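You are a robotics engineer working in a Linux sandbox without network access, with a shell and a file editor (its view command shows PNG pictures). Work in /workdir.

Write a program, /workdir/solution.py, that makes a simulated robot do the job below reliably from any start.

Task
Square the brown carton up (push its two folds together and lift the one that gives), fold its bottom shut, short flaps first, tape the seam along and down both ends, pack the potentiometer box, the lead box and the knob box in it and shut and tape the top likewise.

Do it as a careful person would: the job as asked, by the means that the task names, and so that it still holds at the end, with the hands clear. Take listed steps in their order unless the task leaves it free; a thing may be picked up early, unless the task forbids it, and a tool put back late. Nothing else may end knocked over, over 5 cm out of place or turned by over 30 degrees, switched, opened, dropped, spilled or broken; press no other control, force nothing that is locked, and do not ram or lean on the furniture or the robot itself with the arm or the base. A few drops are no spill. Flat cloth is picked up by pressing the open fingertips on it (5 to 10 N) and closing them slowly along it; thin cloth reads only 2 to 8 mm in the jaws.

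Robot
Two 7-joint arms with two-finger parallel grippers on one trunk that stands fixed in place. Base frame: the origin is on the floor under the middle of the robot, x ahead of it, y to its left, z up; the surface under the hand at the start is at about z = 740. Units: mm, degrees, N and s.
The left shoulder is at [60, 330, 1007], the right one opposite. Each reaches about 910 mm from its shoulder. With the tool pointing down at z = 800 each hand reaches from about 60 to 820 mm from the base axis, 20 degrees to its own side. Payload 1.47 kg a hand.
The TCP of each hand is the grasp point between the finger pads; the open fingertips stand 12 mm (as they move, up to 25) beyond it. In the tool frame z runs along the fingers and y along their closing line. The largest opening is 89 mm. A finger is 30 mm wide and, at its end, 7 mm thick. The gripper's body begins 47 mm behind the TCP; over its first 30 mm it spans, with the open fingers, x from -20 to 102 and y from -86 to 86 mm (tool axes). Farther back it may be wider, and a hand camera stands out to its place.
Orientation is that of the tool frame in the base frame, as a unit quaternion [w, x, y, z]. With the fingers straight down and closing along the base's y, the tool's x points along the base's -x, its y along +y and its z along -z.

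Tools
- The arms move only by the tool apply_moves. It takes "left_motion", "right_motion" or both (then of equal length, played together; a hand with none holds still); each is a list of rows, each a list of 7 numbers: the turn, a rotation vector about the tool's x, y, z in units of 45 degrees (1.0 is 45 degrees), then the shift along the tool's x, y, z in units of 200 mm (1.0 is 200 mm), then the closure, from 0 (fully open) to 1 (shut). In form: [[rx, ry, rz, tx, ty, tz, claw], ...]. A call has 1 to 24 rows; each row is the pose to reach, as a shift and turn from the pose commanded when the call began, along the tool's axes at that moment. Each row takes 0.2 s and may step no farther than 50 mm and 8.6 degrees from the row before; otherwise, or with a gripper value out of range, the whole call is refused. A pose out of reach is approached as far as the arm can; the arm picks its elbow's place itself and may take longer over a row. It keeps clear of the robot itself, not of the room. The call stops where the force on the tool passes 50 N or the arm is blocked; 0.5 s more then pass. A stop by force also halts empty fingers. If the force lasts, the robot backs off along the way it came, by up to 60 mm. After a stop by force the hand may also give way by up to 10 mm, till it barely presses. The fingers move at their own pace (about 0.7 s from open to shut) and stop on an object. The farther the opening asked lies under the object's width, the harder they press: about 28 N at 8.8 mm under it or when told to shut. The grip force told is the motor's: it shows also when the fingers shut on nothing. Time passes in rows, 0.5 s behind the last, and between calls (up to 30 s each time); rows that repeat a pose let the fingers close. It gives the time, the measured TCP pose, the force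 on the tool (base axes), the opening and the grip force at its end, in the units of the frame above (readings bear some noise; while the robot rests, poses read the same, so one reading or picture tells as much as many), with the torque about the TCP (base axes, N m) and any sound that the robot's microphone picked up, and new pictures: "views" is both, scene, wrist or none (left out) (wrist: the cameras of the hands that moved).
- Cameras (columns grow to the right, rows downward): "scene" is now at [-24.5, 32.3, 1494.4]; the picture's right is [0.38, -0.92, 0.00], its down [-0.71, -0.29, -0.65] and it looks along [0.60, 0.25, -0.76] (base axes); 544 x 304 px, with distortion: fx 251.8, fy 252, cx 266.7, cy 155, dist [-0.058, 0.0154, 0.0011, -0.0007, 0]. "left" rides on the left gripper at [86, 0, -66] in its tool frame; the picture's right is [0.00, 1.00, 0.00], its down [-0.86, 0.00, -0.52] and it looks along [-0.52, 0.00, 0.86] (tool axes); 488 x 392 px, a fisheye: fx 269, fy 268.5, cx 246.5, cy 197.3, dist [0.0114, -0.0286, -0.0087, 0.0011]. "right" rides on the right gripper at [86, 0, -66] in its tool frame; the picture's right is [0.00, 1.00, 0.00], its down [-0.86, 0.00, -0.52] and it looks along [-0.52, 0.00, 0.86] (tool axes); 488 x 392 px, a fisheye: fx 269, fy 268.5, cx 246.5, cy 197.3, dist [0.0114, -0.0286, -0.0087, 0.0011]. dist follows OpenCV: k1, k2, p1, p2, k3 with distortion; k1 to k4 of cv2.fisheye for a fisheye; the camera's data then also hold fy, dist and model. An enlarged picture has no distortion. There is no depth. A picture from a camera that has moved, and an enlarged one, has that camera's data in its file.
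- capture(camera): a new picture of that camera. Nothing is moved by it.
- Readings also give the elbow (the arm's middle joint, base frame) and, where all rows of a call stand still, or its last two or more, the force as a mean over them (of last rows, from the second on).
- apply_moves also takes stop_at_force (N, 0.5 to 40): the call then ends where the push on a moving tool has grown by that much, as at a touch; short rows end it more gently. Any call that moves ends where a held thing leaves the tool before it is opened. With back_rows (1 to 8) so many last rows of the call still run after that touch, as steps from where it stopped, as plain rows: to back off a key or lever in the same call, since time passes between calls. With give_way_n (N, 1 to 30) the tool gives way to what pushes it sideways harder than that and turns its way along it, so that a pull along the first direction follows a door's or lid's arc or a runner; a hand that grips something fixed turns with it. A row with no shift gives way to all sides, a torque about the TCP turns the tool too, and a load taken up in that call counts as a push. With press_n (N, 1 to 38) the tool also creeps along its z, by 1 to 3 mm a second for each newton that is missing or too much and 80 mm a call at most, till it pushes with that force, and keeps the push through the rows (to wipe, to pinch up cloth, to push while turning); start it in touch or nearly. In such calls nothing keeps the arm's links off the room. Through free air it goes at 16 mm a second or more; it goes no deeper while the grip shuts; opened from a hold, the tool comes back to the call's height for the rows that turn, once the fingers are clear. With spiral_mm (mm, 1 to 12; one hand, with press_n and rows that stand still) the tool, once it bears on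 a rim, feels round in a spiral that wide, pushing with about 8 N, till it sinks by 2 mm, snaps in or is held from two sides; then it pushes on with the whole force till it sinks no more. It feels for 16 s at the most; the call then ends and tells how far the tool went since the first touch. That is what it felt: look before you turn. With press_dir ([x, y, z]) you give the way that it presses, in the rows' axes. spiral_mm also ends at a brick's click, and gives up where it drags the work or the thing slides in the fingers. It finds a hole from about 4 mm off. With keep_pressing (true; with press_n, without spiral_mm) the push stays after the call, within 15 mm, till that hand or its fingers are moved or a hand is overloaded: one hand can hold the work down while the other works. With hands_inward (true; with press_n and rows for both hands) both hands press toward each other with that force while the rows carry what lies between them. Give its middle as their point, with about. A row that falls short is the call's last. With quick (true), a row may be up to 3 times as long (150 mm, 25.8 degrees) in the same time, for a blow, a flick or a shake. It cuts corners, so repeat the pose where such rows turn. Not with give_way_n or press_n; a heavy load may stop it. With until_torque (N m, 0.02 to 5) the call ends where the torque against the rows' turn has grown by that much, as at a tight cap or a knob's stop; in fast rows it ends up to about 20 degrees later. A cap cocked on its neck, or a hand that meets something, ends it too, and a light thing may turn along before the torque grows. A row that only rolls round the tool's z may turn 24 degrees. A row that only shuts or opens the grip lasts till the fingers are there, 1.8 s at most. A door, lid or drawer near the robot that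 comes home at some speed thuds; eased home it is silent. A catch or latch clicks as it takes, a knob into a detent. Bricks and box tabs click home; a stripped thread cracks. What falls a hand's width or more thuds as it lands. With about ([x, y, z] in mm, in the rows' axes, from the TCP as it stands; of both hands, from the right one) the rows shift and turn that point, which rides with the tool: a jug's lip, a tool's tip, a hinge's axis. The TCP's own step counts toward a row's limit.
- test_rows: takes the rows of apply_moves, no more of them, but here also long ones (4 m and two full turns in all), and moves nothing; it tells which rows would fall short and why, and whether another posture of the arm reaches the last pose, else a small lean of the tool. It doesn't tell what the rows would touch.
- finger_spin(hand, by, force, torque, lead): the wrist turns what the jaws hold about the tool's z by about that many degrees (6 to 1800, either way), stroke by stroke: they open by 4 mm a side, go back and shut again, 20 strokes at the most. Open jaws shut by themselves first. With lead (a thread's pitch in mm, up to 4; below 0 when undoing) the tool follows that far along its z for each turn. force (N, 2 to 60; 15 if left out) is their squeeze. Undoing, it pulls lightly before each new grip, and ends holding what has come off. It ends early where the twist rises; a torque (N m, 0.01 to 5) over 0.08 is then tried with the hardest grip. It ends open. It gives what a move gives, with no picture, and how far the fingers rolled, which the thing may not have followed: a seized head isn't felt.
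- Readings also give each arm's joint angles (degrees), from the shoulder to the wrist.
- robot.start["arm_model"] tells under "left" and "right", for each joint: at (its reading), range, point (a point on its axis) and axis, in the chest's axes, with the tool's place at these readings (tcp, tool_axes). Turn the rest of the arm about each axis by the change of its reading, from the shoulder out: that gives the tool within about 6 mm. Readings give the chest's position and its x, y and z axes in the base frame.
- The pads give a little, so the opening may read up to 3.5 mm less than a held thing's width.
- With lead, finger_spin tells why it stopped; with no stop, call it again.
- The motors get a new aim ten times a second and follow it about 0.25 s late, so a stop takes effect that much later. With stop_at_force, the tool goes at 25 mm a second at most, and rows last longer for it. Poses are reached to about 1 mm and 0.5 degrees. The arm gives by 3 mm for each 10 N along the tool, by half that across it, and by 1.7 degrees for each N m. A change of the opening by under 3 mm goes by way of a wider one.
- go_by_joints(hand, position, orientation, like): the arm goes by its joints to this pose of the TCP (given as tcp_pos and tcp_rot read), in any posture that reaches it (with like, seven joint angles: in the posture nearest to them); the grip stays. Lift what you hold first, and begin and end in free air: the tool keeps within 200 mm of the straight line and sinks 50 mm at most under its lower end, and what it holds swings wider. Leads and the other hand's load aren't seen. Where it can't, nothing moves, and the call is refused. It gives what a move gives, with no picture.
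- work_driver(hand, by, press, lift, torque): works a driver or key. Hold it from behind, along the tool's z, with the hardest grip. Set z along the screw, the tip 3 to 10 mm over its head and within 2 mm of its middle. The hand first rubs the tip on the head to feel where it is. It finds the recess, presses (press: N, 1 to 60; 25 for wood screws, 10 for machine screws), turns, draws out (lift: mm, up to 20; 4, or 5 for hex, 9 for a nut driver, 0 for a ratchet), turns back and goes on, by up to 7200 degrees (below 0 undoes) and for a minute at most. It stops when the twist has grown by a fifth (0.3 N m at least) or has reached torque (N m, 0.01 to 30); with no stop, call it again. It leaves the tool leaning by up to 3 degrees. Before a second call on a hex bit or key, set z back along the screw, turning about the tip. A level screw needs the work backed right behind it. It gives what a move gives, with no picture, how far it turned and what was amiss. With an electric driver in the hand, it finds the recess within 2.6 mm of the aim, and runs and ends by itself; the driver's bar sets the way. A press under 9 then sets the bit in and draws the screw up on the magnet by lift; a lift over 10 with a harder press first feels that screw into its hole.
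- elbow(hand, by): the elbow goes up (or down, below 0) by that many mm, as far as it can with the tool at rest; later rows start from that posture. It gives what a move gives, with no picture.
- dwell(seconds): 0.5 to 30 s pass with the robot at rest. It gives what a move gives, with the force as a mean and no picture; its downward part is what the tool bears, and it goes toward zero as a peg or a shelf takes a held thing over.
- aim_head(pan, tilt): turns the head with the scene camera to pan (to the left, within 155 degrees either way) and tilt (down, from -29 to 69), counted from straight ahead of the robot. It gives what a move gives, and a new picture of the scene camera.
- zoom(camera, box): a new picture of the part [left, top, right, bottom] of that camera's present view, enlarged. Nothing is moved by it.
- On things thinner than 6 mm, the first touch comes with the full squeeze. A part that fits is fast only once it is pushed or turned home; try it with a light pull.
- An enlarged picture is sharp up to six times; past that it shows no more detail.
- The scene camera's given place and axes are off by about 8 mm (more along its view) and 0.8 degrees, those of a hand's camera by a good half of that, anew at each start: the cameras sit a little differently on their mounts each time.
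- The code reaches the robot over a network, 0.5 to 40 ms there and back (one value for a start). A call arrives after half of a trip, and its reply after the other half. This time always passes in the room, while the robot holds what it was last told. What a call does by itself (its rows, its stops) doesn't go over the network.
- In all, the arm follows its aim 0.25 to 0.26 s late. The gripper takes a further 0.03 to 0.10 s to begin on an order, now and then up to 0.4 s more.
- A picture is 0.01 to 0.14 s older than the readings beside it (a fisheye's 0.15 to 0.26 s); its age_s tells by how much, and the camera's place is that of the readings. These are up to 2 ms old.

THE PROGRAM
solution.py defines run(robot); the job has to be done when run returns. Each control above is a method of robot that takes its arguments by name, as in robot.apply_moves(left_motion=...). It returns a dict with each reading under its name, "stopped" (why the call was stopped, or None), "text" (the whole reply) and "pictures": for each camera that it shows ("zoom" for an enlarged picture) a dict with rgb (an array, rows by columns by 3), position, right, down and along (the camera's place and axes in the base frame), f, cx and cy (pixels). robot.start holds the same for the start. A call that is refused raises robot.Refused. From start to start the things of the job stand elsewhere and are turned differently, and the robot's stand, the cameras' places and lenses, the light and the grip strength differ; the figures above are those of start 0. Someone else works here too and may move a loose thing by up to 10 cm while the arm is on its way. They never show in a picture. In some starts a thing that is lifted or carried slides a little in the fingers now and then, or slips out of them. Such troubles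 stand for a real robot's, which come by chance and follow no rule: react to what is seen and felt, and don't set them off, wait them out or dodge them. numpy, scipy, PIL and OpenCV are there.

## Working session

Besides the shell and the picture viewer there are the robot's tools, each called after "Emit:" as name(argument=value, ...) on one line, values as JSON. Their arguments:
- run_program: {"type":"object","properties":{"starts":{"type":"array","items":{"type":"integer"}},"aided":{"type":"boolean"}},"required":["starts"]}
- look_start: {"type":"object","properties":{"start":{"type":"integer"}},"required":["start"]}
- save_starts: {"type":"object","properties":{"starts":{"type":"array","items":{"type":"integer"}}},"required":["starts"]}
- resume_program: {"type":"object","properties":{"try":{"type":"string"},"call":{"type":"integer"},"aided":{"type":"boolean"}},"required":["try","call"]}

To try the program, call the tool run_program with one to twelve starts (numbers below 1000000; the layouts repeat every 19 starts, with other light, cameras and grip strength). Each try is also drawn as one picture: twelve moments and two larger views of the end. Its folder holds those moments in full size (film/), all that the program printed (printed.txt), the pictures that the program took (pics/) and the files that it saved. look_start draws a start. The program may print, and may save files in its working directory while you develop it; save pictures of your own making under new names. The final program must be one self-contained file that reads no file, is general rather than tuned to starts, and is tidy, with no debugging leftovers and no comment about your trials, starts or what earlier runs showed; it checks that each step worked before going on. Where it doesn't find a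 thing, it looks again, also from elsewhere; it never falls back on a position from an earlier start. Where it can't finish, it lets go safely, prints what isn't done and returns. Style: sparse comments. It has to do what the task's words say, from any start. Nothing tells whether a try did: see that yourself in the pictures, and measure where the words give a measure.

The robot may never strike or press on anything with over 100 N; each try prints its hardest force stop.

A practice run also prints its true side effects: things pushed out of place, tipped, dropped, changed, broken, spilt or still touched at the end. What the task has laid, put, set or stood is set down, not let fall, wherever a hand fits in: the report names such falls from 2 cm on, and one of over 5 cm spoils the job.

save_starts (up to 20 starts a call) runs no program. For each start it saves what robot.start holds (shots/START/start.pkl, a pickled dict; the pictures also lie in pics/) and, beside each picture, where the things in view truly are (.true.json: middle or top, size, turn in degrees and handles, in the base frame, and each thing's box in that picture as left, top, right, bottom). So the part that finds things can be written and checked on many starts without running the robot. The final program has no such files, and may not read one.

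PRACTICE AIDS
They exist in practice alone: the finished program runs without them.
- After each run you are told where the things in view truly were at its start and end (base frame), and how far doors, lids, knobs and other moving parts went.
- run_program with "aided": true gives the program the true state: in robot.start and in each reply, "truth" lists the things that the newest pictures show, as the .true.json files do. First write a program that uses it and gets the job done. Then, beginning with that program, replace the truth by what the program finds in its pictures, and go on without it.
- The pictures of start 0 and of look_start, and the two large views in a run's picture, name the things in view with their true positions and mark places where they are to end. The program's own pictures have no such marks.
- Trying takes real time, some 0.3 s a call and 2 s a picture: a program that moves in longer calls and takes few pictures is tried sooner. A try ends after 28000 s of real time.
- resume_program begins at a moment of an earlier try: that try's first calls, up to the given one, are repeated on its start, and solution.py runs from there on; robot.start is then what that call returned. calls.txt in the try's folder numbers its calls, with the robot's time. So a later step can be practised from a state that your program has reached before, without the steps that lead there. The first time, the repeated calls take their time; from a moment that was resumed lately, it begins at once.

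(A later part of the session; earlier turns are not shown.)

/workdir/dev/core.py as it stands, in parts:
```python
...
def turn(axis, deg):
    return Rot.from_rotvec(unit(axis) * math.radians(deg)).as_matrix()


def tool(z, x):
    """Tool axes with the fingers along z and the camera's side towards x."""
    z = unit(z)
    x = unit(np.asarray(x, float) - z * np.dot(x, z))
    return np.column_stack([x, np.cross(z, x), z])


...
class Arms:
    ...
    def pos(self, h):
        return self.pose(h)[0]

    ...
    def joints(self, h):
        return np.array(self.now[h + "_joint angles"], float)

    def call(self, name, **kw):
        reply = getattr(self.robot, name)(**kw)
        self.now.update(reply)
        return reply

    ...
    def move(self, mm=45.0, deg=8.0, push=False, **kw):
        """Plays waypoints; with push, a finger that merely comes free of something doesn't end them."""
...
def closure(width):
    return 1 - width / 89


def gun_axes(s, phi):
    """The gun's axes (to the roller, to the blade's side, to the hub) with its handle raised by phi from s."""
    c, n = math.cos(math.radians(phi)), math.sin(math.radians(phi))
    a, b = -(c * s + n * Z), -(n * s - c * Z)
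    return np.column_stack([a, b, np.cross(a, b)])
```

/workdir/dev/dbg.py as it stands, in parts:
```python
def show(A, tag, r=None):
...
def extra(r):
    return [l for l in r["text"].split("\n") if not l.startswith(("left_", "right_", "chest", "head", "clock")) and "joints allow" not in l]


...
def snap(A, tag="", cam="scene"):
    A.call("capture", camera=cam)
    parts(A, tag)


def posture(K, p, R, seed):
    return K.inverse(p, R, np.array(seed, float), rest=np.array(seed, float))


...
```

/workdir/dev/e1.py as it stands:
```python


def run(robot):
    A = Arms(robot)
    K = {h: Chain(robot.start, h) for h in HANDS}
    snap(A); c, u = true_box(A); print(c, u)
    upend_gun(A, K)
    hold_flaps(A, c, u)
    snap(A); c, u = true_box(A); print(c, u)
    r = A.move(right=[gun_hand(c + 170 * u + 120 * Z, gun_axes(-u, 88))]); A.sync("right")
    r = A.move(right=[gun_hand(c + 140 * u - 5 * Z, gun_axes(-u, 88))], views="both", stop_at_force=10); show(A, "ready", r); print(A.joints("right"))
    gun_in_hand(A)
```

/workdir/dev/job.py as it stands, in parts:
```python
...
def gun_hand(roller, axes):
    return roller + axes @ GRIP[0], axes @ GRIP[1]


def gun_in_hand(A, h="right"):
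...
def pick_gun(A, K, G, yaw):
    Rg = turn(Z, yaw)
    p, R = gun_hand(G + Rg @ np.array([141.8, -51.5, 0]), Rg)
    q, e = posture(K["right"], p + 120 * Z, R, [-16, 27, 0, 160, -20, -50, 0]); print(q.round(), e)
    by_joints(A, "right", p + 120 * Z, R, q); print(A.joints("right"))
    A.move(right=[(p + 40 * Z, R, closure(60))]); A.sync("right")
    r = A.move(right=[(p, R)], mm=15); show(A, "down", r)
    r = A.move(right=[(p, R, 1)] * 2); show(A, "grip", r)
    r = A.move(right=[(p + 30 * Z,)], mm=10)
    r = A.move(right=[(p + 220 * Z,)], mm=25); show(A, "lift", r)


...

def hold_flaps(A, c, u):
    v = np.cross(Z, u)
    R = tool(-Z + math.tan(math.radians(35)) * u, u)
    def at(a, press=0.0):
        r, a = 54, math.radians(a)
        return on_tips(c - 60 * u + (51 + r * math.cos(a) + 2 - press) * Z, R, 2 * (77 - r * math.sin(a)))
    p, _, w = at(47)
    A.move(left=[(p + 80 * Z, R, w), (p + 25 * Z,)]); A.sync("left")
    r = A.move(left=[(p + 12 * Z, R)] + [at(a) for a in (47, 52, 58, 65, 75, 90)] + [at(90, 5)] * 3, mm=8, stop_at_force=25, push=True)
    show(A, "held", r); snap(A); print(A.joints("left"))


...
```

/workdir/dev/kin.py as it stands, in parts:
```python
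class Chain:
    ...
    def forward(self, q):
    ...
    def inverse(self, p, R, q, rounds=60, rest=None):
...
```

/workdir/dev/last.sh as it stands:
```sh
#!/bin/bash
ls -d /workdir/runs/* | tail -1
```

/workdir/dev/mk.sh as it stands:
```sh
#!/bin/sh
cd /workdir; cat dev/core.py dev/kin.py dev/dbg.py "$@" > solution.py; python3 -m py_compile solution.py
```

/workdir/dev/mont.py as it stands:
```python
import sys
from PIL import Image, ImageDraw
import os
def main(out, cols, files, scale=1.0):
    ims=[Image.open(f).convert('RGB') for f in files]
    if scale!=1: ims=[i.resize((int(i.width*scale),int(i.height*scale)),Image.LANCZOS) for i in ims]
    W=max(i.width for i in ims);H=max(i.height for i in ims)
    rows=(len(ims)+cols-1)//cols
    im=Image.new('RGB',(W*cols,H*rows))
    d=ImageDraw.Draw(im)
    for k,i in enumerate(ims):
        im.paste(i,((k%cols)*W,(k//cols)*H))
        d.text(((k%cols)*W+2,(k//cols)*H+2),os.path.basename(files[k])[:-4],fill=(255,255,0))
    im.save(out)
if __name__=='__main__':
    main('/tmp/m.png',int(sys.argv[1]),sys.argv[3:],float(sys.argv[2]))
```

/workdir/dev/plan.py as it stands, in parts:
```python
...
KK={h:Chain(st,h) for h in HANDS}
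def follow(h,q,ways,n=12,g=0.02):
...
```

```bash
cd /workdir; cat dev/off.py | head -30; cat > /tmp/t.py <<'E'
exec(open('/workdir/dev/plan.py').read())
exec(open('/workdir/dev/job.py').read())
np.set_printoptions(suppress=True,linewidth=200)
K=KK['right']
Rg=turn(Z,10);p,R=gun_hand(np.array([497.,-324,769])+Rg@np.array([141.8,-51.5,0]),Rg)
q=np.array([-16.1,-12.9,-12.8,169.6,-61.2,-27.5,26.7])
Q,w=follow('right',q,[(p,R),(p+220*Z,R)]);print(Q.round(),w)
q0=Q[-1]
q1,_=posture(K,np.array([450,-300,1080.]),tool(-Z,X),[0,0,0,120,0,60,0])
n=math.ceil(abs(q1-q0).max()/7)
Q,w=follow('right',q0,[K.forward(q0+(q1-q0)*k/n)[:2] for k in range(1,n+1)],n=2);print(Q.round(),w)
# all postures of the pick
rng=np.random.default_rng(0)
for G,yaw in (((497,-324),10),((430,-200),-9),((650,-420),36)):
  Rg=turn(Z,yaw);p,R=gun_hand(np.array([*G,769.])+Rg@np.array([141.8,-51.5,0]),Rg)
  S=[]
  for i in range(150):
    q,e=K.inverse(p,R,rng.uniform([-100,-60,-100,90,-170,-90,-170],[100,110,100,170,170,120,170]))
    if e<1 and abs(q[0])<100 and abs(q[2])<110:
        el=K.forward(q)[2][3]
        if el[2]>900: S.append(np.r_[q,el])
  S=np.array(sorted(S,key=lambda s:(s[5]>0,s[8])));print(G,yaw);print(S[::max(1,len(S)//16)].round())
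E
python3 /tmp/t.py
```

```text
exec(open('/workdir/dev/core.py').read()); exec(open('/workdir/dev/kin.py').read()); exec(open('/workdir/dev/dbg.py').read())
import json,glob,pickle
from PIL import Image
def load(path):
    d=json.load(open(path[:-4]+'.json'))
    d={k:(np.array(v) if isinstance(v,list) else v) for k,v in d.items()}
    d['rgb']=np.array(Image.open(path).convert('RGB'))
    return d
def ortho(pic,o,a,b,ra,rb,s):
    us=np.arange(ra[0],ra[1],1/s); vs=np.arange(rb[1],rb[0],-1/s)
    P=o+us[None,:,None]*a+vs[:,None,None]*b
    uv=project(pic,P.reshape(-1,3)).reshape(len(vs),len(us),2).astype(np.float32)
    im=cv2.remap(pic['rgb'],uv[...,0],uv[...,1],cv2.INTER_CUBIC)
    return im
def grid(im,ra,rb,s,step=10):
    im=im.copy(); g=im.copy()
    for u in range(int(np.ceil(ra[0]/step))*step,int(ra[1]),step):
        x=int((u-ra[0])*s); cv2.line(g,(x,0),(x,im.shape[0]),(0,255,255),1)
        if u%(2*step)==0: cv2.putText(im,str(u),(x,12),0,0.4,(0,0,255),1);cv2.putText(g,str(u),(x,12),0,0.4,(0,0,255),1)
    for v in range(int(np.ceil(rb[0]/step))*step,int(rb[1]),step):
        y=int((rb[1]-v)*s); cv2.line(g,(0,y),(im.shape[1],y),(0,255,255),1)
        if v%(2*step)==0: cv2.putText(im,str(v),(0,y),0,0.4,(0,0,255),1);cv2.putText(g,str(v),(0,y),0,0.4,(0,0,255),1)
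    return cv2.addWeighted(im,0.75,g,0.25,0)
def ray(pic,u,v):
    return unit(pic['along']+pic['right']*(u-pic['cx'])/pic['f']+pic['down']*(v-pic['cy'])/pic['f'])
def tri(obs):
    Am=np.zeros((3,3));bb=np.zeros(3)
    for pic,u,v in obs:
        d=ray(pic,u,v);M=np.eye(3)-np.outer(d,d);Am+=M;bb+=M@pic['position']
    return np.linalg.solve(Am,bb)
[[ -13.   27.   -5.  168.  -24.  -59.   -6.]
 [ -24.  -23.   -3.  146. -126.  -31.  102.]] 0.0015350953189879034
[[ -21.  -23.   -4.  144. -121.  -24.   98.]
 [ -18.  -22.   -5.  142. -117.  -18.   95.]
 [ -17.  -22.   -4.  139. -116.  -12.   96.]
 [ -26.  -21.    5.  135. -114.  -10.   98.]
 [ -46.  -22.   22.  133. -108.  -11.   97.]
 [ -72.  -28.   43.  128. -106.  -18.  103.]
 [ -88.  -35.   53.  121. -111.  -24.  116.]
 [ -99.  -42.   58.  115. -115.  -31.  126.]
 [-106.  -47.   60.  110. -118.  -38.  134.]
 [-112.  -50.   61.  104. -121.  -45.  140.]
 [-117.  -52.   63.   99. -124.  -51.  144.]
 [-121.  -52.   64.   95. -127.  -58.  147.]
 [-124.  -52.   66.   92. -129.  -64.  149.]
 [-126.  -52.   68.   89. -130.  -71.  150.]
 [-127.  -51.   70.   87. -132.  -77.  149.]
 [-127.  -50.   73.   86. -133.  -83.  148.]
 [-127.  -49.   75.   85. -133.  -89.  146.]
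 [-126.  -48.   77.   86. -134.  -94.  144.]
 [-124.  -44.   82.   86. -136.  -95.  144.]] 33.45924153646757
(497, -324) 10
[[  94.  -76. -105.  167.   31.  -65.  -91.  131. -614. 1062.]
 [ -80.   57.   67.  169.   19.  -57.  -69.  153. -574. 1150.]
 [ -63.   37.   47.  170.   -2.  -54.  -39.  187. -494. 1221.]
 [ -57.   33.   41.  170.   -6.  -54.  -33.  195. -474. 1230.]
 [ -33.   27.   16.  169.  -18.  -57.  -16.  218. -416. 1244.]
 [  -5.   28.  -13.  168.  -26.  -61.   -2.  239. -357. 1243.]
 [  12.   31.  -29.  167.  -31.  -65.    8.  252. -317. 1234.]
 [  22.   35.  -39.  166.  -33.  -68.   15.  261. -286. 1222.]
 [  35.   45.  -52.  164.  -36.  -74.   26.  272. -233. 1192.]
 [  54.   78.  -69.  160.  -34.  -94.   59.  270. -124. 1049.]
 [ -97.   35.   74.  154. -174.   19.  127.   89. -514. 1239.]
 [  83.  -35. -106.  154. -174.   19.  127.   89. -514. 1240.]
 [ -90.   24.   73.  154.  174.   19.  150.  110. -462. 1269.]
 [ -78.   12.   67.  155.  162.   22.  174.  124. -397. 1290.]
 [ -27.    4.   21.  156.  155.   26. -170.  130. -345. 1296.]
 [  45.    5.  -50.  157.  152.   28. -162.  131. -315. 1296.]
 [ -87.  -54.  100.  164.  144.   56. -111.   99.  -86. 1172.]]
(430, -200) -9
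[[ -11.   59.   57.  163.   54.  -94.  -16.  329. -337. 1134.]
 [ -11.   59.   57.  163.   54.  -94.  -16.  329. -337. 1134.]
 [ -11.   59.   57.  163.   54.  -94.  -16.  329. -337. 1134.]
 [ -11.   59.   57.  163.   54.  -94.  -16.  329. -337. 1134.]
 [  -3.   49.   52.  164.   56.  -85.   -9.  305. -302. 1174.]
 [  21.   33.   33.  167.   58.  -67.    5.  231. -232. 1230.]
 [  53.   26.    5.  169.   56.  -55.   16.  163. -187. 1247.]
 [  85.   28.  -25.  172.   49.  -44.   29.   96. -154. 1244.]
 [  95.   30.  -34.  173.   45.  -40.   35.   73. -145. 1240.]
 [ -55.  -52.  108.  177.  -10.  -31.   86.  -37. -104. 1175.]
 [ -53.  -66.   99.  174.  -36.  -36.  110.  -62.  -83. 1120.]
 [ -52.  -97.   96.  169.  -57.  -58.  142.  -79.  -70.  967.]
 [  74.   -4.  -42.  166. -122.   36.  158.   99. -320. 1302.]
 [  23.   -3.   10.  165. -122.   33.  160.   92. -307. 1302.]
 [   7.   -3.   26.  165. -123.   33.  160.   90. -303. 1302.]
 [ -27.   -5.   60.  165. -123.   30.  162.   83. -291. 1301.]
 [ -53.  -25.   92.  160. -134.   14. -174.   28. -199. 1272.]
 [ -54.  -40.  101.  155. -158.    5. -135.  -14. -142. 1226.]]
(650, -420) 36
[[ -71.   70.   65.   88.  151.  -31.  125.  199. -581. 1086.]
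 [ -67.   65.   54.   87.  174.  -30.  107.  209. -569. 1104.]
 [ -65.   62.   48.   87. -174.  -30.   97.  213. -562. 1112.]
 [ -44.   52.   10.   93. -117.  -41.   54.  255. -504. 1148.]
 [ -40.   51.    5.   94. -112.  -43.   51.  262. -494. 1150.]
 [ -34.   51.   -3.   95. -106.  -47.   48.  274. -478. 1151.]
 [ -21.   53.  -21.   96.  -94.  -57.   45.  300. -441. 1144.]
 [ -11.   57.  -33.   96.  -86.  -65.   45.  318. -411. 1130.]
 [   7.   76.  -63.   94.  -65.  -87.   53.  353. -343. 1055.]
 [  81. -103.  -99.  117.  -89.   46.  -24.   66. -618.  931.]
 [ -83.   59.   59.  124.  -22.    8.  -61.  136. -589. 1132.]
 [ -68.   43.   50.  121.   48.   13. -114.  181. -524. 1197.]
 [ -59.   38.   40.  119.   62.   19. -123.  198. -494. 1214.]
 [ -32.   31.   10.  117.   80.   34. -131.  230. -425. 1232.]
 [ -15.   31.   -9.  117.   86.   41. -132.  246. -389. 1231.]
 [  -9.   32.  -16.  117.   89.   45. -132.  252. -374. 1230.]
 [  11.   38.  -39.  117.   97.   56. -132.  274. -322. 1214.]
 [  17.   41.  -46.  117.  100.   61. -131.  281. -303. 1204.]
 [  33.   60.  -68.  119.  113.   81. -126.  307. -229. 1138.]]
```

```bash
cd /workdir
cat > /tmp/t.py <<'E'
exec(open('/workdir/dev/plan.py').read())
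exec(open('/workdir/dev/job.py').read())
np.set_printoptions(suppress=True,linewidth=200)
K=KK['right']
S=np.array([60,-330,0.])
for G,yaw in (((497,-324),10),((430,-200),-9),((430,-200),36),((430,-420),36),((430,-420),-9),((650,-420),36),((650,-420),-9),((650,-180),-9),((650,-180),36),((560,-300),20)):
  Rg=turn(Z,yaw);p,R=gun_hand(np.array([*G,769.])+Rg@np.array([141.8,-51.5,0]),Rg)
  az=math.degrees(math.atan2(p[1]+330,p[0]-60)); print(G,yaw)
  for seed in ([az,30,0,150,0,-50,0],[az-20,30,10,120,80,35,-130],[az+20,30,-10,120,-80,35,130]):
    q,e=posture(K,p,R,seed)
    if e>2: continue
    for via in (0,1):
      ways=[(p+70*Z,R)]
      if via:
        ways+=[(np.array([470,-330,850.]),tool(X-0.7*Z,X))]
      ways+=[(np.array([470,-330,1080.]),tool(-Z,X)),(np.array([500,-300,1080.]),tool(-Z,-Y))]
      Q,w=follow('right',q,ways)
      Qb,wb=follow('right',Q[-1],ways[-2::-1]+[(p,R)])
      print('  ',via,q.round(),Q[-1].round(),round(w),Qb[-1].round(),round(wb))
E
python3 /tmp/t.py
```

```text
(497, -324) 10
   0 [-13.  27.  -5. 168. -24. -59.  -6.] [  38.   68. -135.   39. -110.  -95.  175.] 592 [ 128.  -31. -144.  170.   -9.  -54.  -29.] 44
   1 [-13.  27.  -5. 168. -24. -59.  -6.] [ -3.  -7.   6. 106.   1.  81.  93.] 0 [-16.  27.  -2. 168. -23. -59.  -7.] 0
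   0 [ -16.    4.   10.  156.  154.   26. -169.] [-36.  -9.  37. 106.   6.  81.  89.] 0 [ 106.  -47. -120.  170.   10.  -55.  -56.] 1
   1 [ -16.    4.   10.  156.  154.   26. -169.] [  1.  26.   5.  64. 175. -90. -85.] 114 [ -10.    4.    4.  156.  154.   26. -168.] 55
(430, -200) -9
   0 [ 39.  28.  17. 168.  57. -59.  12.] [  0.  26.   6.  64. 175. -90. -84.] 110 [-51. -48. 109. 153. 175.   4. -96.] 15
   1 [ 39.  28.  17. 168.  57. -59.  12.] [-13.  -8.  15. 106.   2.  81.  92.] 0 [ 38.  28.  18. 168.  57. -60.  11.] 0
   0 [  42.   -3.  -10.  165. -122.   34.  159.] [ 56. -11. -47. 106.  -8.  82. 101.] 0 [  53.   -3.  -21.  165. -122.   34.  158.] 0
   1 [  42.   -3.  -10.  165. -122.   34.  159.] [  29.   65. -120.   34. -107.  -95.  175.] 612 [108.  34. -47. 175.  35. -36.  47.] 38
(430, -200) 36
   0 [ -1.  28. -12. 171. -42. -62. -11.] [ -69.   13. -108.   -3.  -65.  -95.  175.] 961 [-88.  16.  89. 161. 146.  20. 175.] 1147
   1 [ -1.  28. -12. 171. -42. -62. -11.] [ -9.  -7.  12. 106.   2.  81.  93.] 0 [-10.  27.  -3. 172. -40. -59. -15.] 0
   0 [  -5.   -2.   12.  164.  137.   31. -162.] [-59. -14.  55. 106.  12.  82.  84.] 0 [ -23.   -2.   31.  164.  137.   31. -162.] 0
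   1 [  -5.   -2.   12.  164.  137.   31. -162.] [  1.  26.   5.  64. 175. -90. -85.] 116 [   3.   -2.    4.  164.  137.   30. -163.] 56
(430, -420) 36
   0 [-30.  37. -30. 141. -93. -63.   6.] [  13.   62. -112.   17. -107.  -95.  175.] 603 [  88.  -39. -148.  136. -125.  -30.   27.] 1980
   1 [-30.  37. -30. 141. -93. -63.   6.] [ -9.  -7.  12. 106.   2.  81.  93.] 0 [-46.  34. -15. 141. -99. -54.   7.] 0
   0 [ -48.    7.    6.  153.   82.   43. -151.] [-91. -41.  67. 104.  37.  94.  63.] 0 [ -63.    8.   22.  153.   81.   42. -151.] 0
   1 [ -48.    7.    6.  153.   82.   43. -151.] [  1.  26.   6.  64. 175. -90. -84.] 178 [ -23.    8.  -18.  153.   83.   46. -152.] 57
   0 [-101.   45.   44.  133. -143.  -26.   44.] [ -17.   56. -109.   -3.  -94.  -95.  175.] 673 [-175. -116. -175.   -3. -175.  -95. -175.] 1773
   1 [-101.   45.   44.  133. -143.  -26.   44.] [-95.  24. 114. 105. -22.  85. 113.] 0 [-103.   47.   48.  132. -151.  -24.   52.] 0
(430, -420) -9
   0 [-24.  31.  -5. 178. -16. -73.  -7.] [ 10.  -7.  -6. 106.  -1.  81.  95.] 67 [-19.  31. -10. 178. -17. -73.  -5.] 69
   1 [-24.  31.  -5. 178. -16. -73.  -7.] [  2.  -7.   2. 106.   0.  81.  94.] 67 [-26.  30.  -4. 178. -16. -72.  -8.] 65
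   0 [ -38.   -6.   19.  168.  162.   28. -170.] [-175.  -25. -175.   65. -175.  -91.  -86.] 1237 [-175.   11. -175.  174. -175.   27. -175.] 202
   1 [ -38.   -6.   19.  168.  162.   28. -170.] [  1.  26.   5.  64. 175. -90. -85.] 129 [ -23.   -5.    4.  168.  163.   28. -172.] 56
(650, -420) 36
   0 [-12.  56. -32.  96. -87. -64.  45.] [ -19.   54. -110.   -3.  -93.  -95.  175.] 680 [ 167.  -31.  168.  117.   87.   43. -132.] 1330
   1 [-12.  56. -32.  96. -87. -64.  45.] [-27.  -8.  28. 106.   4.  81.  90.] 0 [-26.  52. -13.  95. -99. -53.  46.] 0
   0 [ -33.   31.   11.  117.   80.   33. -131.] [-36.  -9.  37. 106.   6.  81.  89.] 0 [ -42.   32.   21.  118.   75.   29. -129.] 0
   1 [ -33.   31.   11.  117.   80.   33. -131.] [  0.  26.   6.  64. 175. -90. -84.] 125 [ -24.   31.    1.  117.   83.   37. -132.] 57
   0 [ -39.   51.    3.   94. -111.  -44.   51.] [  32.   66. -112.   56. -114.  -95.  175.] 454 [  0.  67. -51.  95. -74. -78.  48.] 32
   1 [ -39.   51.    3.   94. -111.  -44.   51.] [ 14.  -7.  -9. 106.  -1.  81.  95.] 0 [ -43.   51.    8.   94. -116.  -41.   53.] 0
(650, -420) -9
   0 [-12.  32.   0. 142.  -3. -39.   0.] [-29.  -9.  30. 106.   4.  81.  90.] 0 [-18.  32.   7. 142.   1. -39.  -6.] 0
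   1 [-12.  32.   0. 142.  -3. -39.   0.] [ -1.  -7.   5. 106.   1.  81.  93.] 0 [ -8.  32.  -4. 142.  -5. -40.   4.] 0
   0 [  13.   26.  -21.  124.  162.   15. -154.] [ -8.  27.  21.  64. 171. -91. -79.] 0 [  13.   26.  -21.  124.  163.   15. -155.] 0
   1 [  13.   26.  -21.  124.  162.   15. -154.] [  2.  26.   4.  64. 175. -90. -85.] 99 [  -3.   25.   -6.  124.  172.   13. -170.] 54
   0 [ -40.   28.   27.  124. -165.   14.  152.] [  48.   75. -124.   72. -114.  -95.  175.] 605 [ 44.  70. -71. 134. -41. -62.  78.] 42
   1 [ -40.   28.   27.  124. -165.   14.  152.] [   5.   56. -118.   -3. -102.  -95.  175.] 664 [-39.  37.  33. 142.  18. -41. -29.] 2001
(650, -180) -9
   0 [ 39.  36.  -7. 132.  49. -34.  -8.] [ -2.  26.  10.  64. 175. -90. -83.] 4 [ 24.  37.  10. 130.  55. -40. -21.] 0
   1 [ 39.  36.  -7. 132.  49. -34.  -8.] [-19.  -8.  21. 106.   3.  81.  91.] 0 [ 42.  36. -10. 133.  47. -33.  -6.] 0
   0 [ 76.  50. -51. 115. 154.   1. -98.] [  2.  26.   3.  64. 175. -90. -85.] 49 [ 29.  36.   4. 131.  53. -38. -17.] 0
   1 [ 76.  50. -51. 115. 154.   1. -98.] [  81.   54. -117.  102.   48.  103.   55.] 0 [ 98.  80. -70. 126. 122.  27. -38.] 0
   0 [  23.   25.   -6.  124. -124.   20.  146.] [ 23.  -8. -18. 106.  -2.  81.  96.] 0 [  23.   25.   -6.  124. -124.   20.  146.] 0
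   1 [  23.   25.   -6.  124. -124.   20.  146.] [  67.  103. -147.  126. -115.  -95.  175.] 649 [ 82.  68. -75. 132. -51. -35. 112.] 64
(650, -180) 36
   0 [-17.  38.  11. 128. -53. -31.  10.] [  14.   63. -112.   20. -108.  -95.  175.] 594 [ 35.  54. -49. 120. -59. -62.  48.] 1815
   1 [-17.  38.  11. 128. -53. -31.  10.] [  0.  -7.   4. 106.   0.  81.  94.] 0 [-18.  38.  12. 129. -53. -30.  10.] 0
   0 [   1.   27.    8.  122.  119.   19. -143.] [-20.  -8.  22. 106.   3.  81.  91.] 0 [   2.   27.    6.  122.  119.   20. -143.] 0
   1 [   1.   27.    8.  122.  119.   19. -143.] [  1.  26.   5.  64. 175. -90. -84.] 108 [  -8.   29.   18.  121.  120.   15. -148.] 56
   0 [ -48.   52.   49.  112. -150.   -1.   93.] [  77.  103. -175.  150. -157.  -95.  175.] 547 [ 47.  72. -67. 117. -51. -77.  62.] 61
   1 [ -48.   52.   49.  112. -150.   -1.   93.] [-103.   19.  118.  106.  -17.   83.  108.] 0 [ -63.   66.   61.  120. -121.   12.   49.] 0
(560, -300) 20
   0 [-16.  29.  -3. 154. -39. -48.  -0.] [ 114.  103. -152.  181. -127.  -95.  158.] 638 [ 43.  64. -64. 145. -46. -82.  47.] 60
   1 [-16.  29.  -3. 154. -39. -48.  -0.] [ -2.  -7.   5. 106.   1.  81.  93.] 0 [-19.  28.  -0. 154. -38. -47.  -2.] 0
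   0 [ -10.   13.    6.  143.  138.   24. -159.] [-50. -12.  49. 106.   9.  82.  86.] 0 [ -12.   13.    8.  143.  138.   24. -160.] 0
   1 [ -10.   13.    6.  143.  138.   24. -159.] [  1.  26.   5.  64. 175. -90. -85.] 112 [  -8.   13.    4.  143.  138.   24. -159.] 56
   0 [ -81.   44.   63.  137. -167.   11.  110.] [ -75.  -94. -159.   -3.  -17.  -28.  175.] 1584 [ -89.   55.   65.  140. -150.   15.   83.] 2116
   1 [ -81.   44.   63.  137. -167.   11.  110.] [-111.   15.  123.  106.  -12.   82.  104.] 0 [ -92.   60.   67.  141. -145.   18.   73.] 0
```

```bash
cd /workdir
python3 - <<'E'
s=open('/workdir/dev/job.py').read()
i=s.index('''    r = A.move(right=[(p + 220 * Z,)]'''); j=s.index('def hold_flaps')
s=s[:i]+'''

GUN_WAY = [(np.array([470, -330, 850.]), tool(X - 0.7 * Z, X)), (np.array([470, -330, 1080.]), tool(-Z, X)), (np.array([500, -300, 1080.]), tool(-Z, -Y))]


def upend_gun(A, K):
    A.move(right=[(A.cmd["right"][0] + 40 * Z,)] + GUN_WAY, mm=30, deg=6); print(A.joints("right")); A.call("capture", camera="right"); gun_in_hand(A)


'''+s[j:]
open('/workdir/dev/job.py','w').write(s)
E
dev/mk.sh dev/job.py dev/e1.py
```

```text
(no output)
```

Emit:
resume_program(try="029_start17", call=112, aided=true)

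```text
start 17: the program ran to its end; ended at 187 s after 10 calls; force stops 0; side effects: carton back bottom is still touched; carton front bottom is still touched; tape gun is still touched; picture: runs/031_start17/film.png
truly, at the start (base frame, mm): brown carton middle [468.0, 87.0, 742.0], turned -90.0 degrees; potentiometer box middle [353.0, 400.0, 760.0], turned 176.0 degrees; brown carton inside top [423.0, 87.0, 818.0], turned -90.0 degrees; lead box middle [492.0, 354.0, 760.0], turned 102.0 degrees; knob box middle [649.0, 271.0, 760.0], turned 50.0 degrees; brown carton back wall middle [468.0, -62.0, 751.0], turned to 178.0 degrees (shut 90.0, open 0.0); brown carton back bottom flap middle [379.0, -62.0, 751.0], turned to 0.0 degrees (shut 90.0, open 0.0); brown carton back top flap middle [557.0, -62.0, 751.0], turned to 0.0 degrees (shut 90.0, open 0.0); brown carton left wall middle [468.0, 123.0, 748.0], turned to 2.0 degrees (shut 90.0, open 0.0); brown carton front bottom flap middle [379.0, 87.0, 742.0], turned to 0.0 degrees (shut 90.0, open 0.0); brown carton front top flap middle [557.0, 87.0, 742.0], turned to 0.0 degrees (shut 90.0, open 0.0); brown carton left bottom flap middle [383.0, 123.0, 748.0], turned to 0.0 degrees (shut 90.0, open 0.0); brown carton left top flap middle [553.0, 123.0, 748.0], turned to 0.0 degrees (shut 90.0, open 0.0); red tape gun middle [497.0, -324.0, 769.0], turned 10.0 degrees; carton leaflet middle [847.0, 13.0, 873.0], turned -90.0 degrees
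truly, at the end (base frame, mm): brown carton middle [468.0, 99.0, 866.0], turned -179.0 degrees; potentiometer box middle [353.0, 400.0, 760.0], turned 176.0 degrees; brown carton inside top [469.0, 22.0, 911.0], turned -179.0 degrees; lead box middle [492.0, 354.0, 760.0], turned 102.0 degrees; knob box middle [654.0, 277.0, 760.0], turned 47.0 degrees; brown carton right bottom flap middle [396.0, 20.0, 913.0], turned to 89.5 degrees (shut 90.0, open 0.0); brown carton back bottom flap middle [470.0, -17.0, 919.0], turned to 87.4 degrees (shut 90.0, open 0.0); brown carton front bottom flap middle [469.0, 61.0, 919.0], turned to 87.8 degrees (shut 90.0, open 0.0); red tape gun middle [659.0, 27.0, 1002.0], turned 42.0 degrees; brown carton right wall middle [358.0, 20.0, 866.0], turned to 89.9 degrees (shut 90.0, open 0.0); brown carton back wall middle [471.0, -55.0, 866.0], turned to 90.1 degrees (shut 90.0, open 0.0); brown carton left bottom flap middle [543.0, 23.0, 914.0], turned to 89.5 degrees (shut 90.0, open 0.0); brown carton right top flap middle [358.0, 20.0, 781.0], turned to -0.0 degrees (shut 90.0, open 0.0); brown carton left wall middle [581.0, 24.0, 866.0], turned to 89.9 degrees (shut 90.0, open 0.0); brown carton front top flap middle [468.0, 99.0, 778.0], turned to 0.1 degrees (shut 90.0, open 0.0); brown carton left top flap middle [581.0, 24.0, 782.0], turned to 1.0 degrees (shut 90.0, open 0.0)
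truly, parts that move: brown carton back wall turns from 90 (shut) to 0 (open) degrees: 178 at the start, 90.1 to 178 on the way, 90.1 at the end; brown carton back bottom flap turns from 90 (shut) to 0 (open) degrees: 0 at the start, 0 to 90.3 on the way, 87.4 at the end; brown carton back top flap turns from 90 (shut) to 0 (open) degrees: 0 at the start, -1 to 1.5 on the way, 0.8 at the end; brown carton left wall turns from 90 (shut) to 0 (open) degrees: 2 at the start, 2 to 89.9 on the way, 89.9 at the end; brown carton front bottom flap turns from 90 (shut) to 0 (open) degrees: 0 at the start, 0 to 90.3 on the way, 87.8 at the end; brown carton front top flap turns from 90 (shut) to 0 (open) degrees: 0 at the start, -0.9 to 2.6 on the way, 0.1 at the end; brown carton left bottom flap turns from 90 (shut) to 0 (open) degrees: 0 at the start, 0 to 126 on the way, 89.5 at the end; brown carton left top flap turns from 90 (shut) to 0 (open) degrees: 0 at the start, 0 to 1 on the way, 1 at the end
 Bbf=43 Btf=1 bw=90 fbf=44 ftf=-1 lbf=86 ltf=1 lw=90 rbf=86 rw=90 carton [467.0, 99.0, 866.0] yaw -179.0 tilt 90 z [816.0, 917.0]
[468.5  22.  866. ] [ 0.9998477   0.01745241 -0.        ]
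[ -0.6  -7.6   4.  106.7   0.7  80.8  93.2]
gun in tool: centre [ 38.1 -17.4  45.2] handle [-26.   -0.7 -22.8] angle 43.4 tilt 47
held t=177.5 | l p=[400.5, 19.3, 948.7] e=[5.3, -1.4, 7.1]/0.6 F=[0.7, -0.3, 9.7] w=46.5 | r p=[499.4, -301.0, 1080.1] e=[-0.6, -1.0, 0.1]/0.2 F=[0.2, 0.6, -3.8] w=21.9
 Bbf=86 Btf=1 bw=90 fbf=87 ftf=-0 lbf=90 rbf=90 rtf=-0 rw=90 carton [468.0, 98.0, 866.0] yaw -179.0 tilt 90 z [816.0, 917.0]
[  4.  -17.7  44.7 143.3 -29.5  29.1  74.2]
 Bbf=86 Btf=1 bw=90 fbf=87 ftf=-0 lbf=90 rbf=90 rtf=-0 rw=90 carton [468.0, 98.0, 866.0] yaw -179.0 tilt 90 z [816.0, 917.0]
[469.5  21.5 866. ] [ 0.9998477   0.01745241 -0.        ]
ready t=187.3 | l p=[400.2, 20.0, 947.8] e=[5.0, -0.7, 6.2]/0.4 F=[0.8, -0.1, 8.2] w=46.5 | r p=[640.3, 20.9, 1060.6] e=[3.3, 0.7, -2.5]/0.2 F=[0.5, 0.2, -4.3] w=21.9
[ 7.9 27.7 15.8 78.2 39.  62.1 94.1]
gun in tool: centre [ 37.6 -16.8  46.1] handle [-26.5   0.1 -22.2] angle 43.2 tilt 91
```

```bash
cd /workdir; d=$(dev/last.sh); tail -2 $d/calls.txt; ls $d/film $d/pics | tr '\n' ' '
```

```text
121 180.7 s apply_moves
122 187.3 s apply_moves
/workdir/runs/031_start17/film: 00_118s.png 01_125s.png 02_132s.png 03_140s.png 04_150s.png 05_158s.png 06_162s.png 07_170s.png 08_178s.png 09_178s.png 10_187s.png 11_187s.png  /workdir/runs/031_start17/pics: 141_scene.json 141_scene.png 145_right.json 145_right.png 148_scene.json 148_scene.png 149_scene.json 149_scene.png 151_right.json 151_right.png 151_scene.json 151_scene.png 
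```

View /workdir/runs/031_start17/film.png

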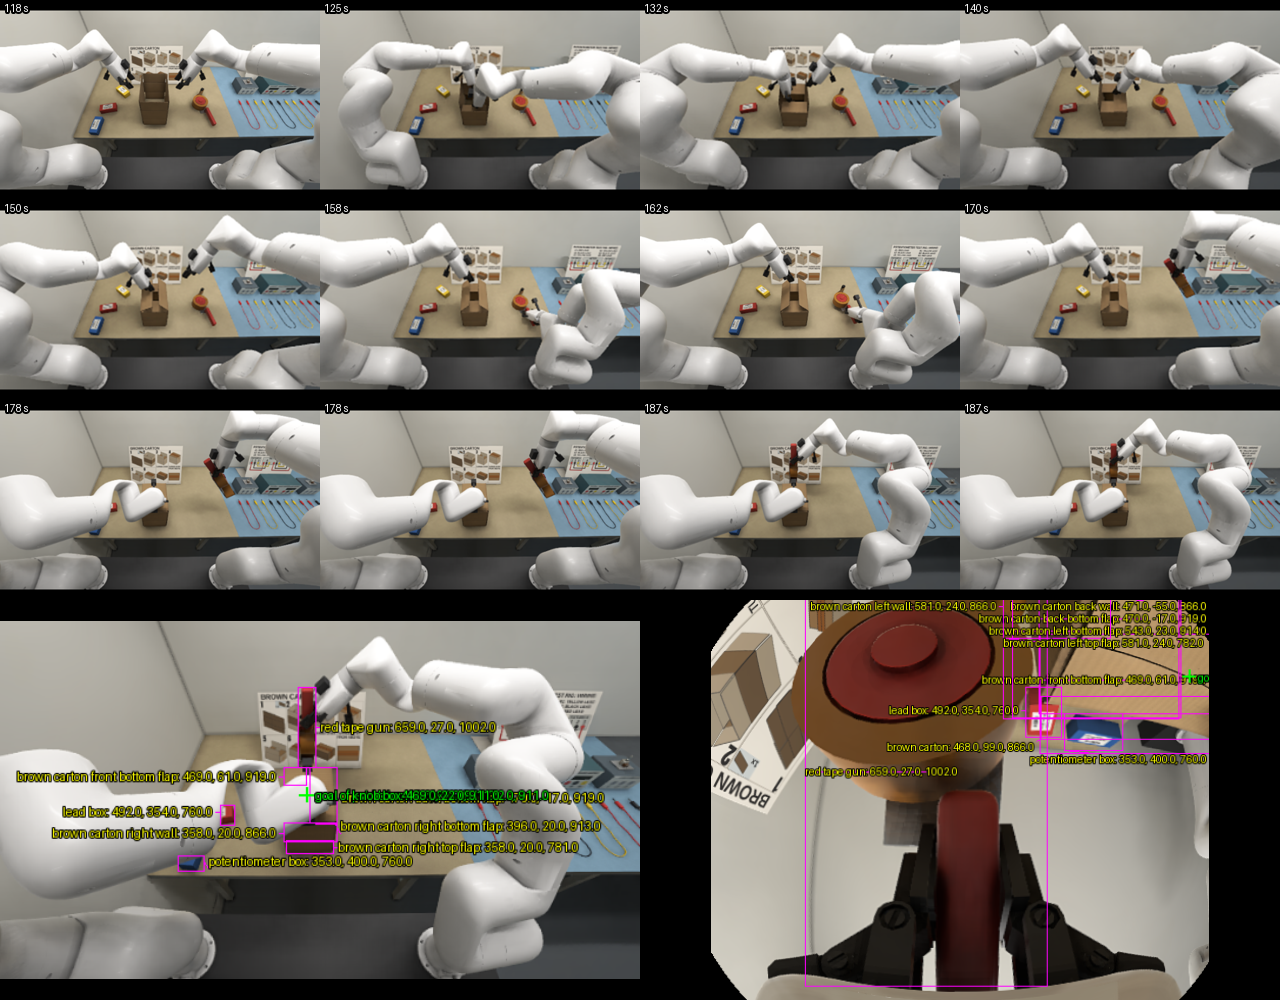

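```bash
cd /workdir
cat > dev/e1.py <<'E'


def run(robot):
    A = Arms(robot)
    A.claw = {"left": closure(46), "right": 1.0}
    A.cmd["left"] = (A.pos("left") - [5, -0.7, 6.2], A.cmd["left"][1])
    c, u = np.array([469.5, 21.5, 866]), turn(Z, 1) @ X
    def at(s, z, phi):
        return gun_hand(c + s * u + z * Z, gun_axes(-u, phi))
    def go(tag, *w, **kw):
        r = A.move(right=[at(*x) for x in w], **kw); show(A, tag, r); print("   T", A.now["right_wrist_torque"], extra(r)[:-1] if r["stopped"] else extra(r))
    go("touch", (115, -5, 88), stop_at_force=5, mm=4)
    s = 140 + (A.pos("right") - at(140, -5, 88)[0]) @ u; print(s)
    go("press", (s - 4, -5, 88), (s - 4, -5, 88), (s - 4, -5, 88), (s - 4, -5, 88), views="both")
    for z in (10, 25, 40, 52):
        go("up %d" % z, (s - 4, z, 88), (s - 4, z, 88), (s - 4, z, 88), mm=5, stop_at_force=20)
    e = s - 12
    for a in (30, 60, 90):
        w = (e + 8 * math.cos(math.radians(a)), 53 + 8 * math.sin(math.radians(a)), 88 - a / 12)
        go("edge %d" % a, w, w, w, stop_at_force=20)
    for x in (95, 75, 55, 35):
        w = (x, 61, 80)
        go("top %d" % x, w, w, w, mm=5, stop_at_force=20)
        A.call("capture", camera="left")
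    A.call("capture", camera="right")
    for z in (70, 85):
        w = (x, z, 80)
        go("lift", w, w, w, mm=5, stop_at_force=20)
    A.call("capture", camera="left"); snap(A)
E
dev/mk.sh dev/job.py dev/e1.py
```

```text
(no output)
```

Emit:
resume_program(try="031_start17", call=122, aided=true)

```text
start 17: the program ran to its end; ended at 211 s after 22 calls; force stops 0; side effects: carton back bottom is still touched; carton front bottom is still touched; tape gun is still touched; picture: runs/032_start17/film.png
truly, at the start (base frame, mm): brown carton middle [468.0, 87.0, 742.0], turned -90.0 degrees; potentiometer box middle [353.0, 400.0, 760.0], turned 176.0 degrees; brown carton inside top [423.0, 87.0, 818.0], turned -90.0 degrees; lead box middle [492.0, 354.0, 760.0], turned 102.0 degrees; knob box middle [649.0, 271.0, 760.0], turned 50.0 degrees; brown carton back wall middle [468.0, -62.0, 751.0], turned to 178.0 degrees (shut 90.0, open 0.0); brown carton back bottom flap middle [379.0, -62.0, 751.0], turned to 0.0 degrees (shut 90.0, open 0.0); brown carton back top flap middle [557.0, -62.0, 751.0], turned to 0.0 degrees (shut 90.0, open 0.0); brown carton left wall middle [468.0, 123.0, 748.0], turned to 2.0 degrees (shut 90.0, open 0.0); brown carton front bottom flap middle [379.0, 87.0, 742.0], turned to 0.0 degrees (shut 90.0, open 0.0); brown carton front top flap middle [557.0, 87.0, 742.0], turned to 0.0 degrees (shut 90.0, open 0.0); brown carton left bottom flap middle [383.0, 123.0, 748.0], turned to 0.0 degrees (shut 90.0, open 0.0); brown carton left top flap middle [553.0, 123.0, 748.0], turned to 0.0 degrees (shut 90.0, open 0.0); red tape gun middle [497.0, -324.0, 769.0], turned 10.0 degrees; carton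 leaflet middle [847.0, 13.0, 873.0], turned -90.0 degrees
truly, at the end (base frame, mm): brown carton middle [466.0, 99.0, 866.0], turned -179.0 degrees; potentiometer box middle [353.0, 400.0, 760.0], turned 176.0 degrees; brown carton inside top [468.0, 22.0, 911.0], turned -179.0 degrees; lead box middle [492.0, 354.0, 760.0], turned 102.0 degrees; knob box middle [654.0, 277.0, 760.0], turned 47.0 degrees; brown carton right bottom flap middle [394.0, 20.0, 913.0], turned to 89.7 degrees (shut 90.0, open 0.0); brown carton back bottom flap middle [468.0, -16.0, 917.0], turned to 89.6 degrees (shut 90.0, open 0.0); brown carton front bottom flap middle [467.0, 61.0, 918.0], turned to 89.3 degrees (shut 90.0, open 0.0); red tape gun middle [529.0, 23.0, 1098.0], turned 12.0 degrees; brown carton right wall middle [356.0, 20.0, 866.0], turned to 89.7 degrees (shut 90.0, open 0.0); brown carton back wall middle [469.0, -55.0, 866.0], turned to 90.3 degrees (shut 90.0, open 0.0); brown carton left bottom flap middle [541.0, 24.0, 913.0], turned to 89.7 degrees (shut 90.0, open 0.0); brown carton right top flap middle [356.0, 20.0, 782.0], turned to -0.0 degrees (shut 90.0, open 0.0); brown carton left wall middle [579.0, 25.0, 866.0], turned to 89.7 degrees (shut 90.0, open 0.0); brown carton front top flap middle [466.0, 99.0, 778.0], turned to 0.2 degrees (shut 90.0, open 0.0); brown carton left top flap middle [579.0, 25.0, 782.0], turned to 0.9 degrees (shut 90.0, open 0.0)
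truly, parts that move: brown carton back wall turns from 90 (shut) to 0 (open) degrees: 178 at the start, 90.1 to 178 on the way, 90.3 at the end; brown carton back bottom flap turns from 90 (shut) to 0 (open) degrees: 0 at the start, 0 to 89.7 on the way, 89.6 at the end; brown carton back top flap turns from 90 (shut) to 0 (open) degrees: 0 at the start, 0 to 1.2 on the way, 0.8 at the end; brown carton left wall turns from 90 (shut) to 0 (open) degrees: 2 at the start, 2 to 89.9 on the way, 89.7 at the end; brown carton front bottom flap turns from 90 (shut) to 0 (open) degrees: 0 at the start, 0 to 89.3 on the way, 89.3 at the end; brown carton front top flap turns from 90 (shut) to 0 (open) degrees: 0 at the start, -0.6 to 0.2 on the way, 0.2 at the end; brown carton left bottom flap turns from 90 (shut) to 0 (open) degrees: 0 at the start, 0 to 89.7 on the way, 89.7 at the end; brown carton left top flap turns from 90 (shut) to 0 (open) degrees: 0 at the start, 0 to 1 on the way, 0.9 at the end
 e=[3.5, -1.2, 5.7]/0.3 F=[-2.4, -0.3, 8.1] w=46.7 | r p=[610.4, 17.1, 1120.1] e=[1.1, -2.6, -0.0]/1.6 F=[3.5, 0.1, -3.3] w=21.9
   T [-0.04, -0.79, -0.01] ['stops so far: 1, the hardest at 58 N']
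edge 30 t=198.2 | l p=[398.6, 19.5, 947.3] e=[3.5, -1.1, 5.7]/0.3 F=[-1.5, 0.6, 7.6] w=46.7 | r p=[598.9, 16.9, 1127.4] e=[-0.5, -2.6, 1.3]/0.9 F=[2.3, 1.0, 0.0] w=21.9
   T [0.02, -0.43, -0.03] ['heard: rip', 'stops so far: 1, the hardest at 58 N']
edge 60 t=199.6 | l p=[398.6, 19.5, 947.3] e=[3.5, -1.1, 5.7]/0.3 F=[-1.8, -0.7, 7.7] w=46.7 | r p=[587.9, 15.1, 1129.9] e=[0.4, -4.2, 0.2]/1.2 F=[4.0, -0.1, -1.7] w=21.9
   T [-0.02, -0.7, 0.01] ['stops so far: 1, the hardest at 58 N']
edge 90 t=201.0 | l p=[398.5, 19.7, 947.1] e=[3.4, -0.9, 5.5]/0.3 F=[-2.4, 0.1, 8.0] w=46.5 | r p=[573.5, 14.2, 1134.4] e=[-1.2, -4.9, 3.4]/1.3 F=[3.6, -0.2, 0.4] w=21.9
   T [-0.06, -0.73, 0.02] ['stops so far: 1, the hardest at 58 N']
top 95 t=202.6 | l p=[398.8, 20.2, 946.4] e=[3.7, -0.4, 4.8]/0.4 F=[-1.3, 0.2, 6.2] w=46.5 | r p=[562.0, 16.7, 1135.1] e=[-1.6, -2.2, 4.1]/0.4 F=[0.9, -0.1, 3.0] w=21.9
   T [-0.04, -0.06, 0.0] ['stops so far: 1, the hardest at 58 N']
top 75 t=204.3 | l p=[398.9, 20.3, 946.2] e=[3.8, -0.3, 4.6]/0.4 F=[-1.4, 0.1, 6.5] w=46.5 | r p=[541.0, 17.7, 1134.8] e=[-2.6, -0.9, 3.8]/0.4 F=[0.6, 0.2, 2.9] w=21.9
   T [-0.02, -0.1, -0.01] ['heard: rip', 'stops so far: 1, the hardest at 58 N']
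top 55 t=206.0 | l p=[398.9, 20.3, 946.2] e=[3.8, -0.3, 4.6]/0.4 F=[-0.3, 0.6, 5.7] w=46.5 | r p=[519.9, 17.6, 1134.9] e=[-3.7, -0.6, 3.9]/0.6 F=[0.9, 0.0, 5.1] w=21.9
   T [-0.06, -0.1, 0.03] ['heard: rip', 'stops so far: 1, the hardest at 58 N']
top 35 t=207.8 | l p=[398.9, 20.3, 946.2] e=[3.8, -0.3, 4.6]/0.4 F=[-1.0, 0.7, 7.1] w=46.5 | r p=[501.8, 17.5, 1134.6] e=[-1.8, -0.4, 3.6]/0.4 F=[0.8, -0.7, 2.4] w=21.9
   T [0.0, -0.13, 0.01] ['heard: rip', 'stops so far: 1, the hardest at 58 N']
lift t=209.1 | l p=[398.9, 20.3, 946.2] e=[3.8, -0.3, 4.6]/0.4 F=[-0.9, 0.3, 6.0] w=46.5 | r p=[501.7, 17.6, 1138.8] e=[-1.9, -0.3, -1.2]/0.5 F=[0.7, 0.2, -4.2] w=21.9
   T [-0.02, 0.12, 0.02] ['stops so far: 1, the hardest at 58 N']
lift t=210.6 | l p=[398.9, 20.3, 946.2] e=[3.8, -0.3, 4.6]/0.4 F=[-0.3, 0.2, 6.3] w=46.5 | r p=[501.4, 17.1, 1153.7] e=[-2.2, -0.8, -1.3]/0.3 F=[0.4, 0.5, -3.8] w=21.9
   T [-0.01, 0.15, -0.03] ['stops so far: 1, the hardest at 58 N']
 Bbf=90 bw=90 fbf=89 ftf=0 lbf=90 ltf=1 lw=90 rbf=90 rtf=-0 rw=90 carton [466.0, 99.0, 866.0] yaw -179.0 tilt 90 z [816.0, 917.0]
```

```bash
cd /workdir; d=$(dev/last.sh); cut -c1-250 $d/printed.txt | head -14; ls $d/pics | grep png
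```

```text
touch t=189.4 | l p=[399.4, 19.8, 947.7] e=[4.3, -0.8, 6.1]/0.1 F=[-0.5, 0.8, 8.3] w=46.4 | r p=[613.3, 17.8, 1062.7] e=[1.3, -1.9, -0.4]/1.5 F=[4.1, 0.0, -3.5] w=21.9
   T [-0.05, -0.7, 0.0] ['stops so far: 1, the hardest at 58 N']
116.25082810323443
press t=190.8 | l p=[399.0, 19.6, 947.6] e=[3.9, -1.0, 6.0]/0.3 F=[-1.4, 1.3, 8.3] w=46.7 | r p=[611.1, 18.0, 1062.2] e=[1.8, -1.7, -0.9]/1.9 F=[6.1, -1.1, -4.4] w=21.9
   T [-0.06, -0.86, 0.01] ['stops so far: 1, the hardest at 58 N']
up 10 t=192.3 | l p=[398.6, 19.5, 947.5] e=[3.5, -1.1, 5.9]/0.3 F=[-2.4, -0.4, 7.0] w=46.7 | r p=[610.5, 17.9, 1077.4] e=[1.2, -1.8, -0.7]/1.9 F=[6.0, -0.6, -4.7] w=21.9
   T [-0.05, -0.89, 0.0] ['heard: rip', 'stops so far: 1, the hardest at 58 N']
up 25 t=193.8 | l p=[398.4, 19.4, 947.5] e=[3.3, -1.2, 5.9]/0.4 F=[-3.3, -0.3, 8.2] w=46.7 | r p=[610.3, 17.2, 1091.6] e=[1.0, -2.5, -1.5]/2.0 F=[5.3, 0.3, -4.6] w=21.9
   T [-0.04, -0.9, 0.01] ['heard: rip', 'stops so far: 1, the hardest at 58 N']
up 40 t=195.3 | l p=[398.5, 19.4, 947.4] e=[3.4, -1.2, 5.8]/0.3 F=[-2.0, 0.7, 7.4] w=46.7 | r p=[610.4, 16.2, 1107.0] e=[1.1, -3.5, -1.1]/2.0 F=[4.7, 0.4, -4.7] w=21.9
   T [-0.03, -0.86, -0.01] ['heard: rip', 'stops so far: 1, the hardest at 58 N']
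up 52 t=196.8 | l p=[398.6, 19.4, 947.3] e=[3.5, -1.2, 5.7]/0.3 F=[-2.4, -0.3, 8.1] w=46.7 | r p=[610.4, 17.1, 1120.1] e=[1.1, -2.6, -0.0]/1.6 F=[3.5, 0.1, -3.3] w=21.9
   T [-0.04, -0.79, -0.01] ['stops so far: 1, the hardest at 58 N']
edge 30 t=198.2 | l p=[398.6, 19.5, 947.3] e=[3.5, -1.1, 5.7]/0.3 F=[-1.5, 0.6, 7.6] w=46.7 | r p=[598.9, 16.9, 1127.4] e=[-0.5, -2.6, 1.3]/0.9 F=[2.3, 1.0, 0.0] w=21.9
154_right.png
154_scene.png
156_right.png
156_scene.png
166_left.png
168_left.png
170_left.png
172_left.png
173_right.png
176_left.png
177_scene.png
```

```bash
cd /workdir; d=$(dev/last.sh); python3 dev/mont.py 3 1.0 $d/pics/{156_right,166_left,170_left,172_left,173_right,176_left}.png
```

```text
(no output)
```

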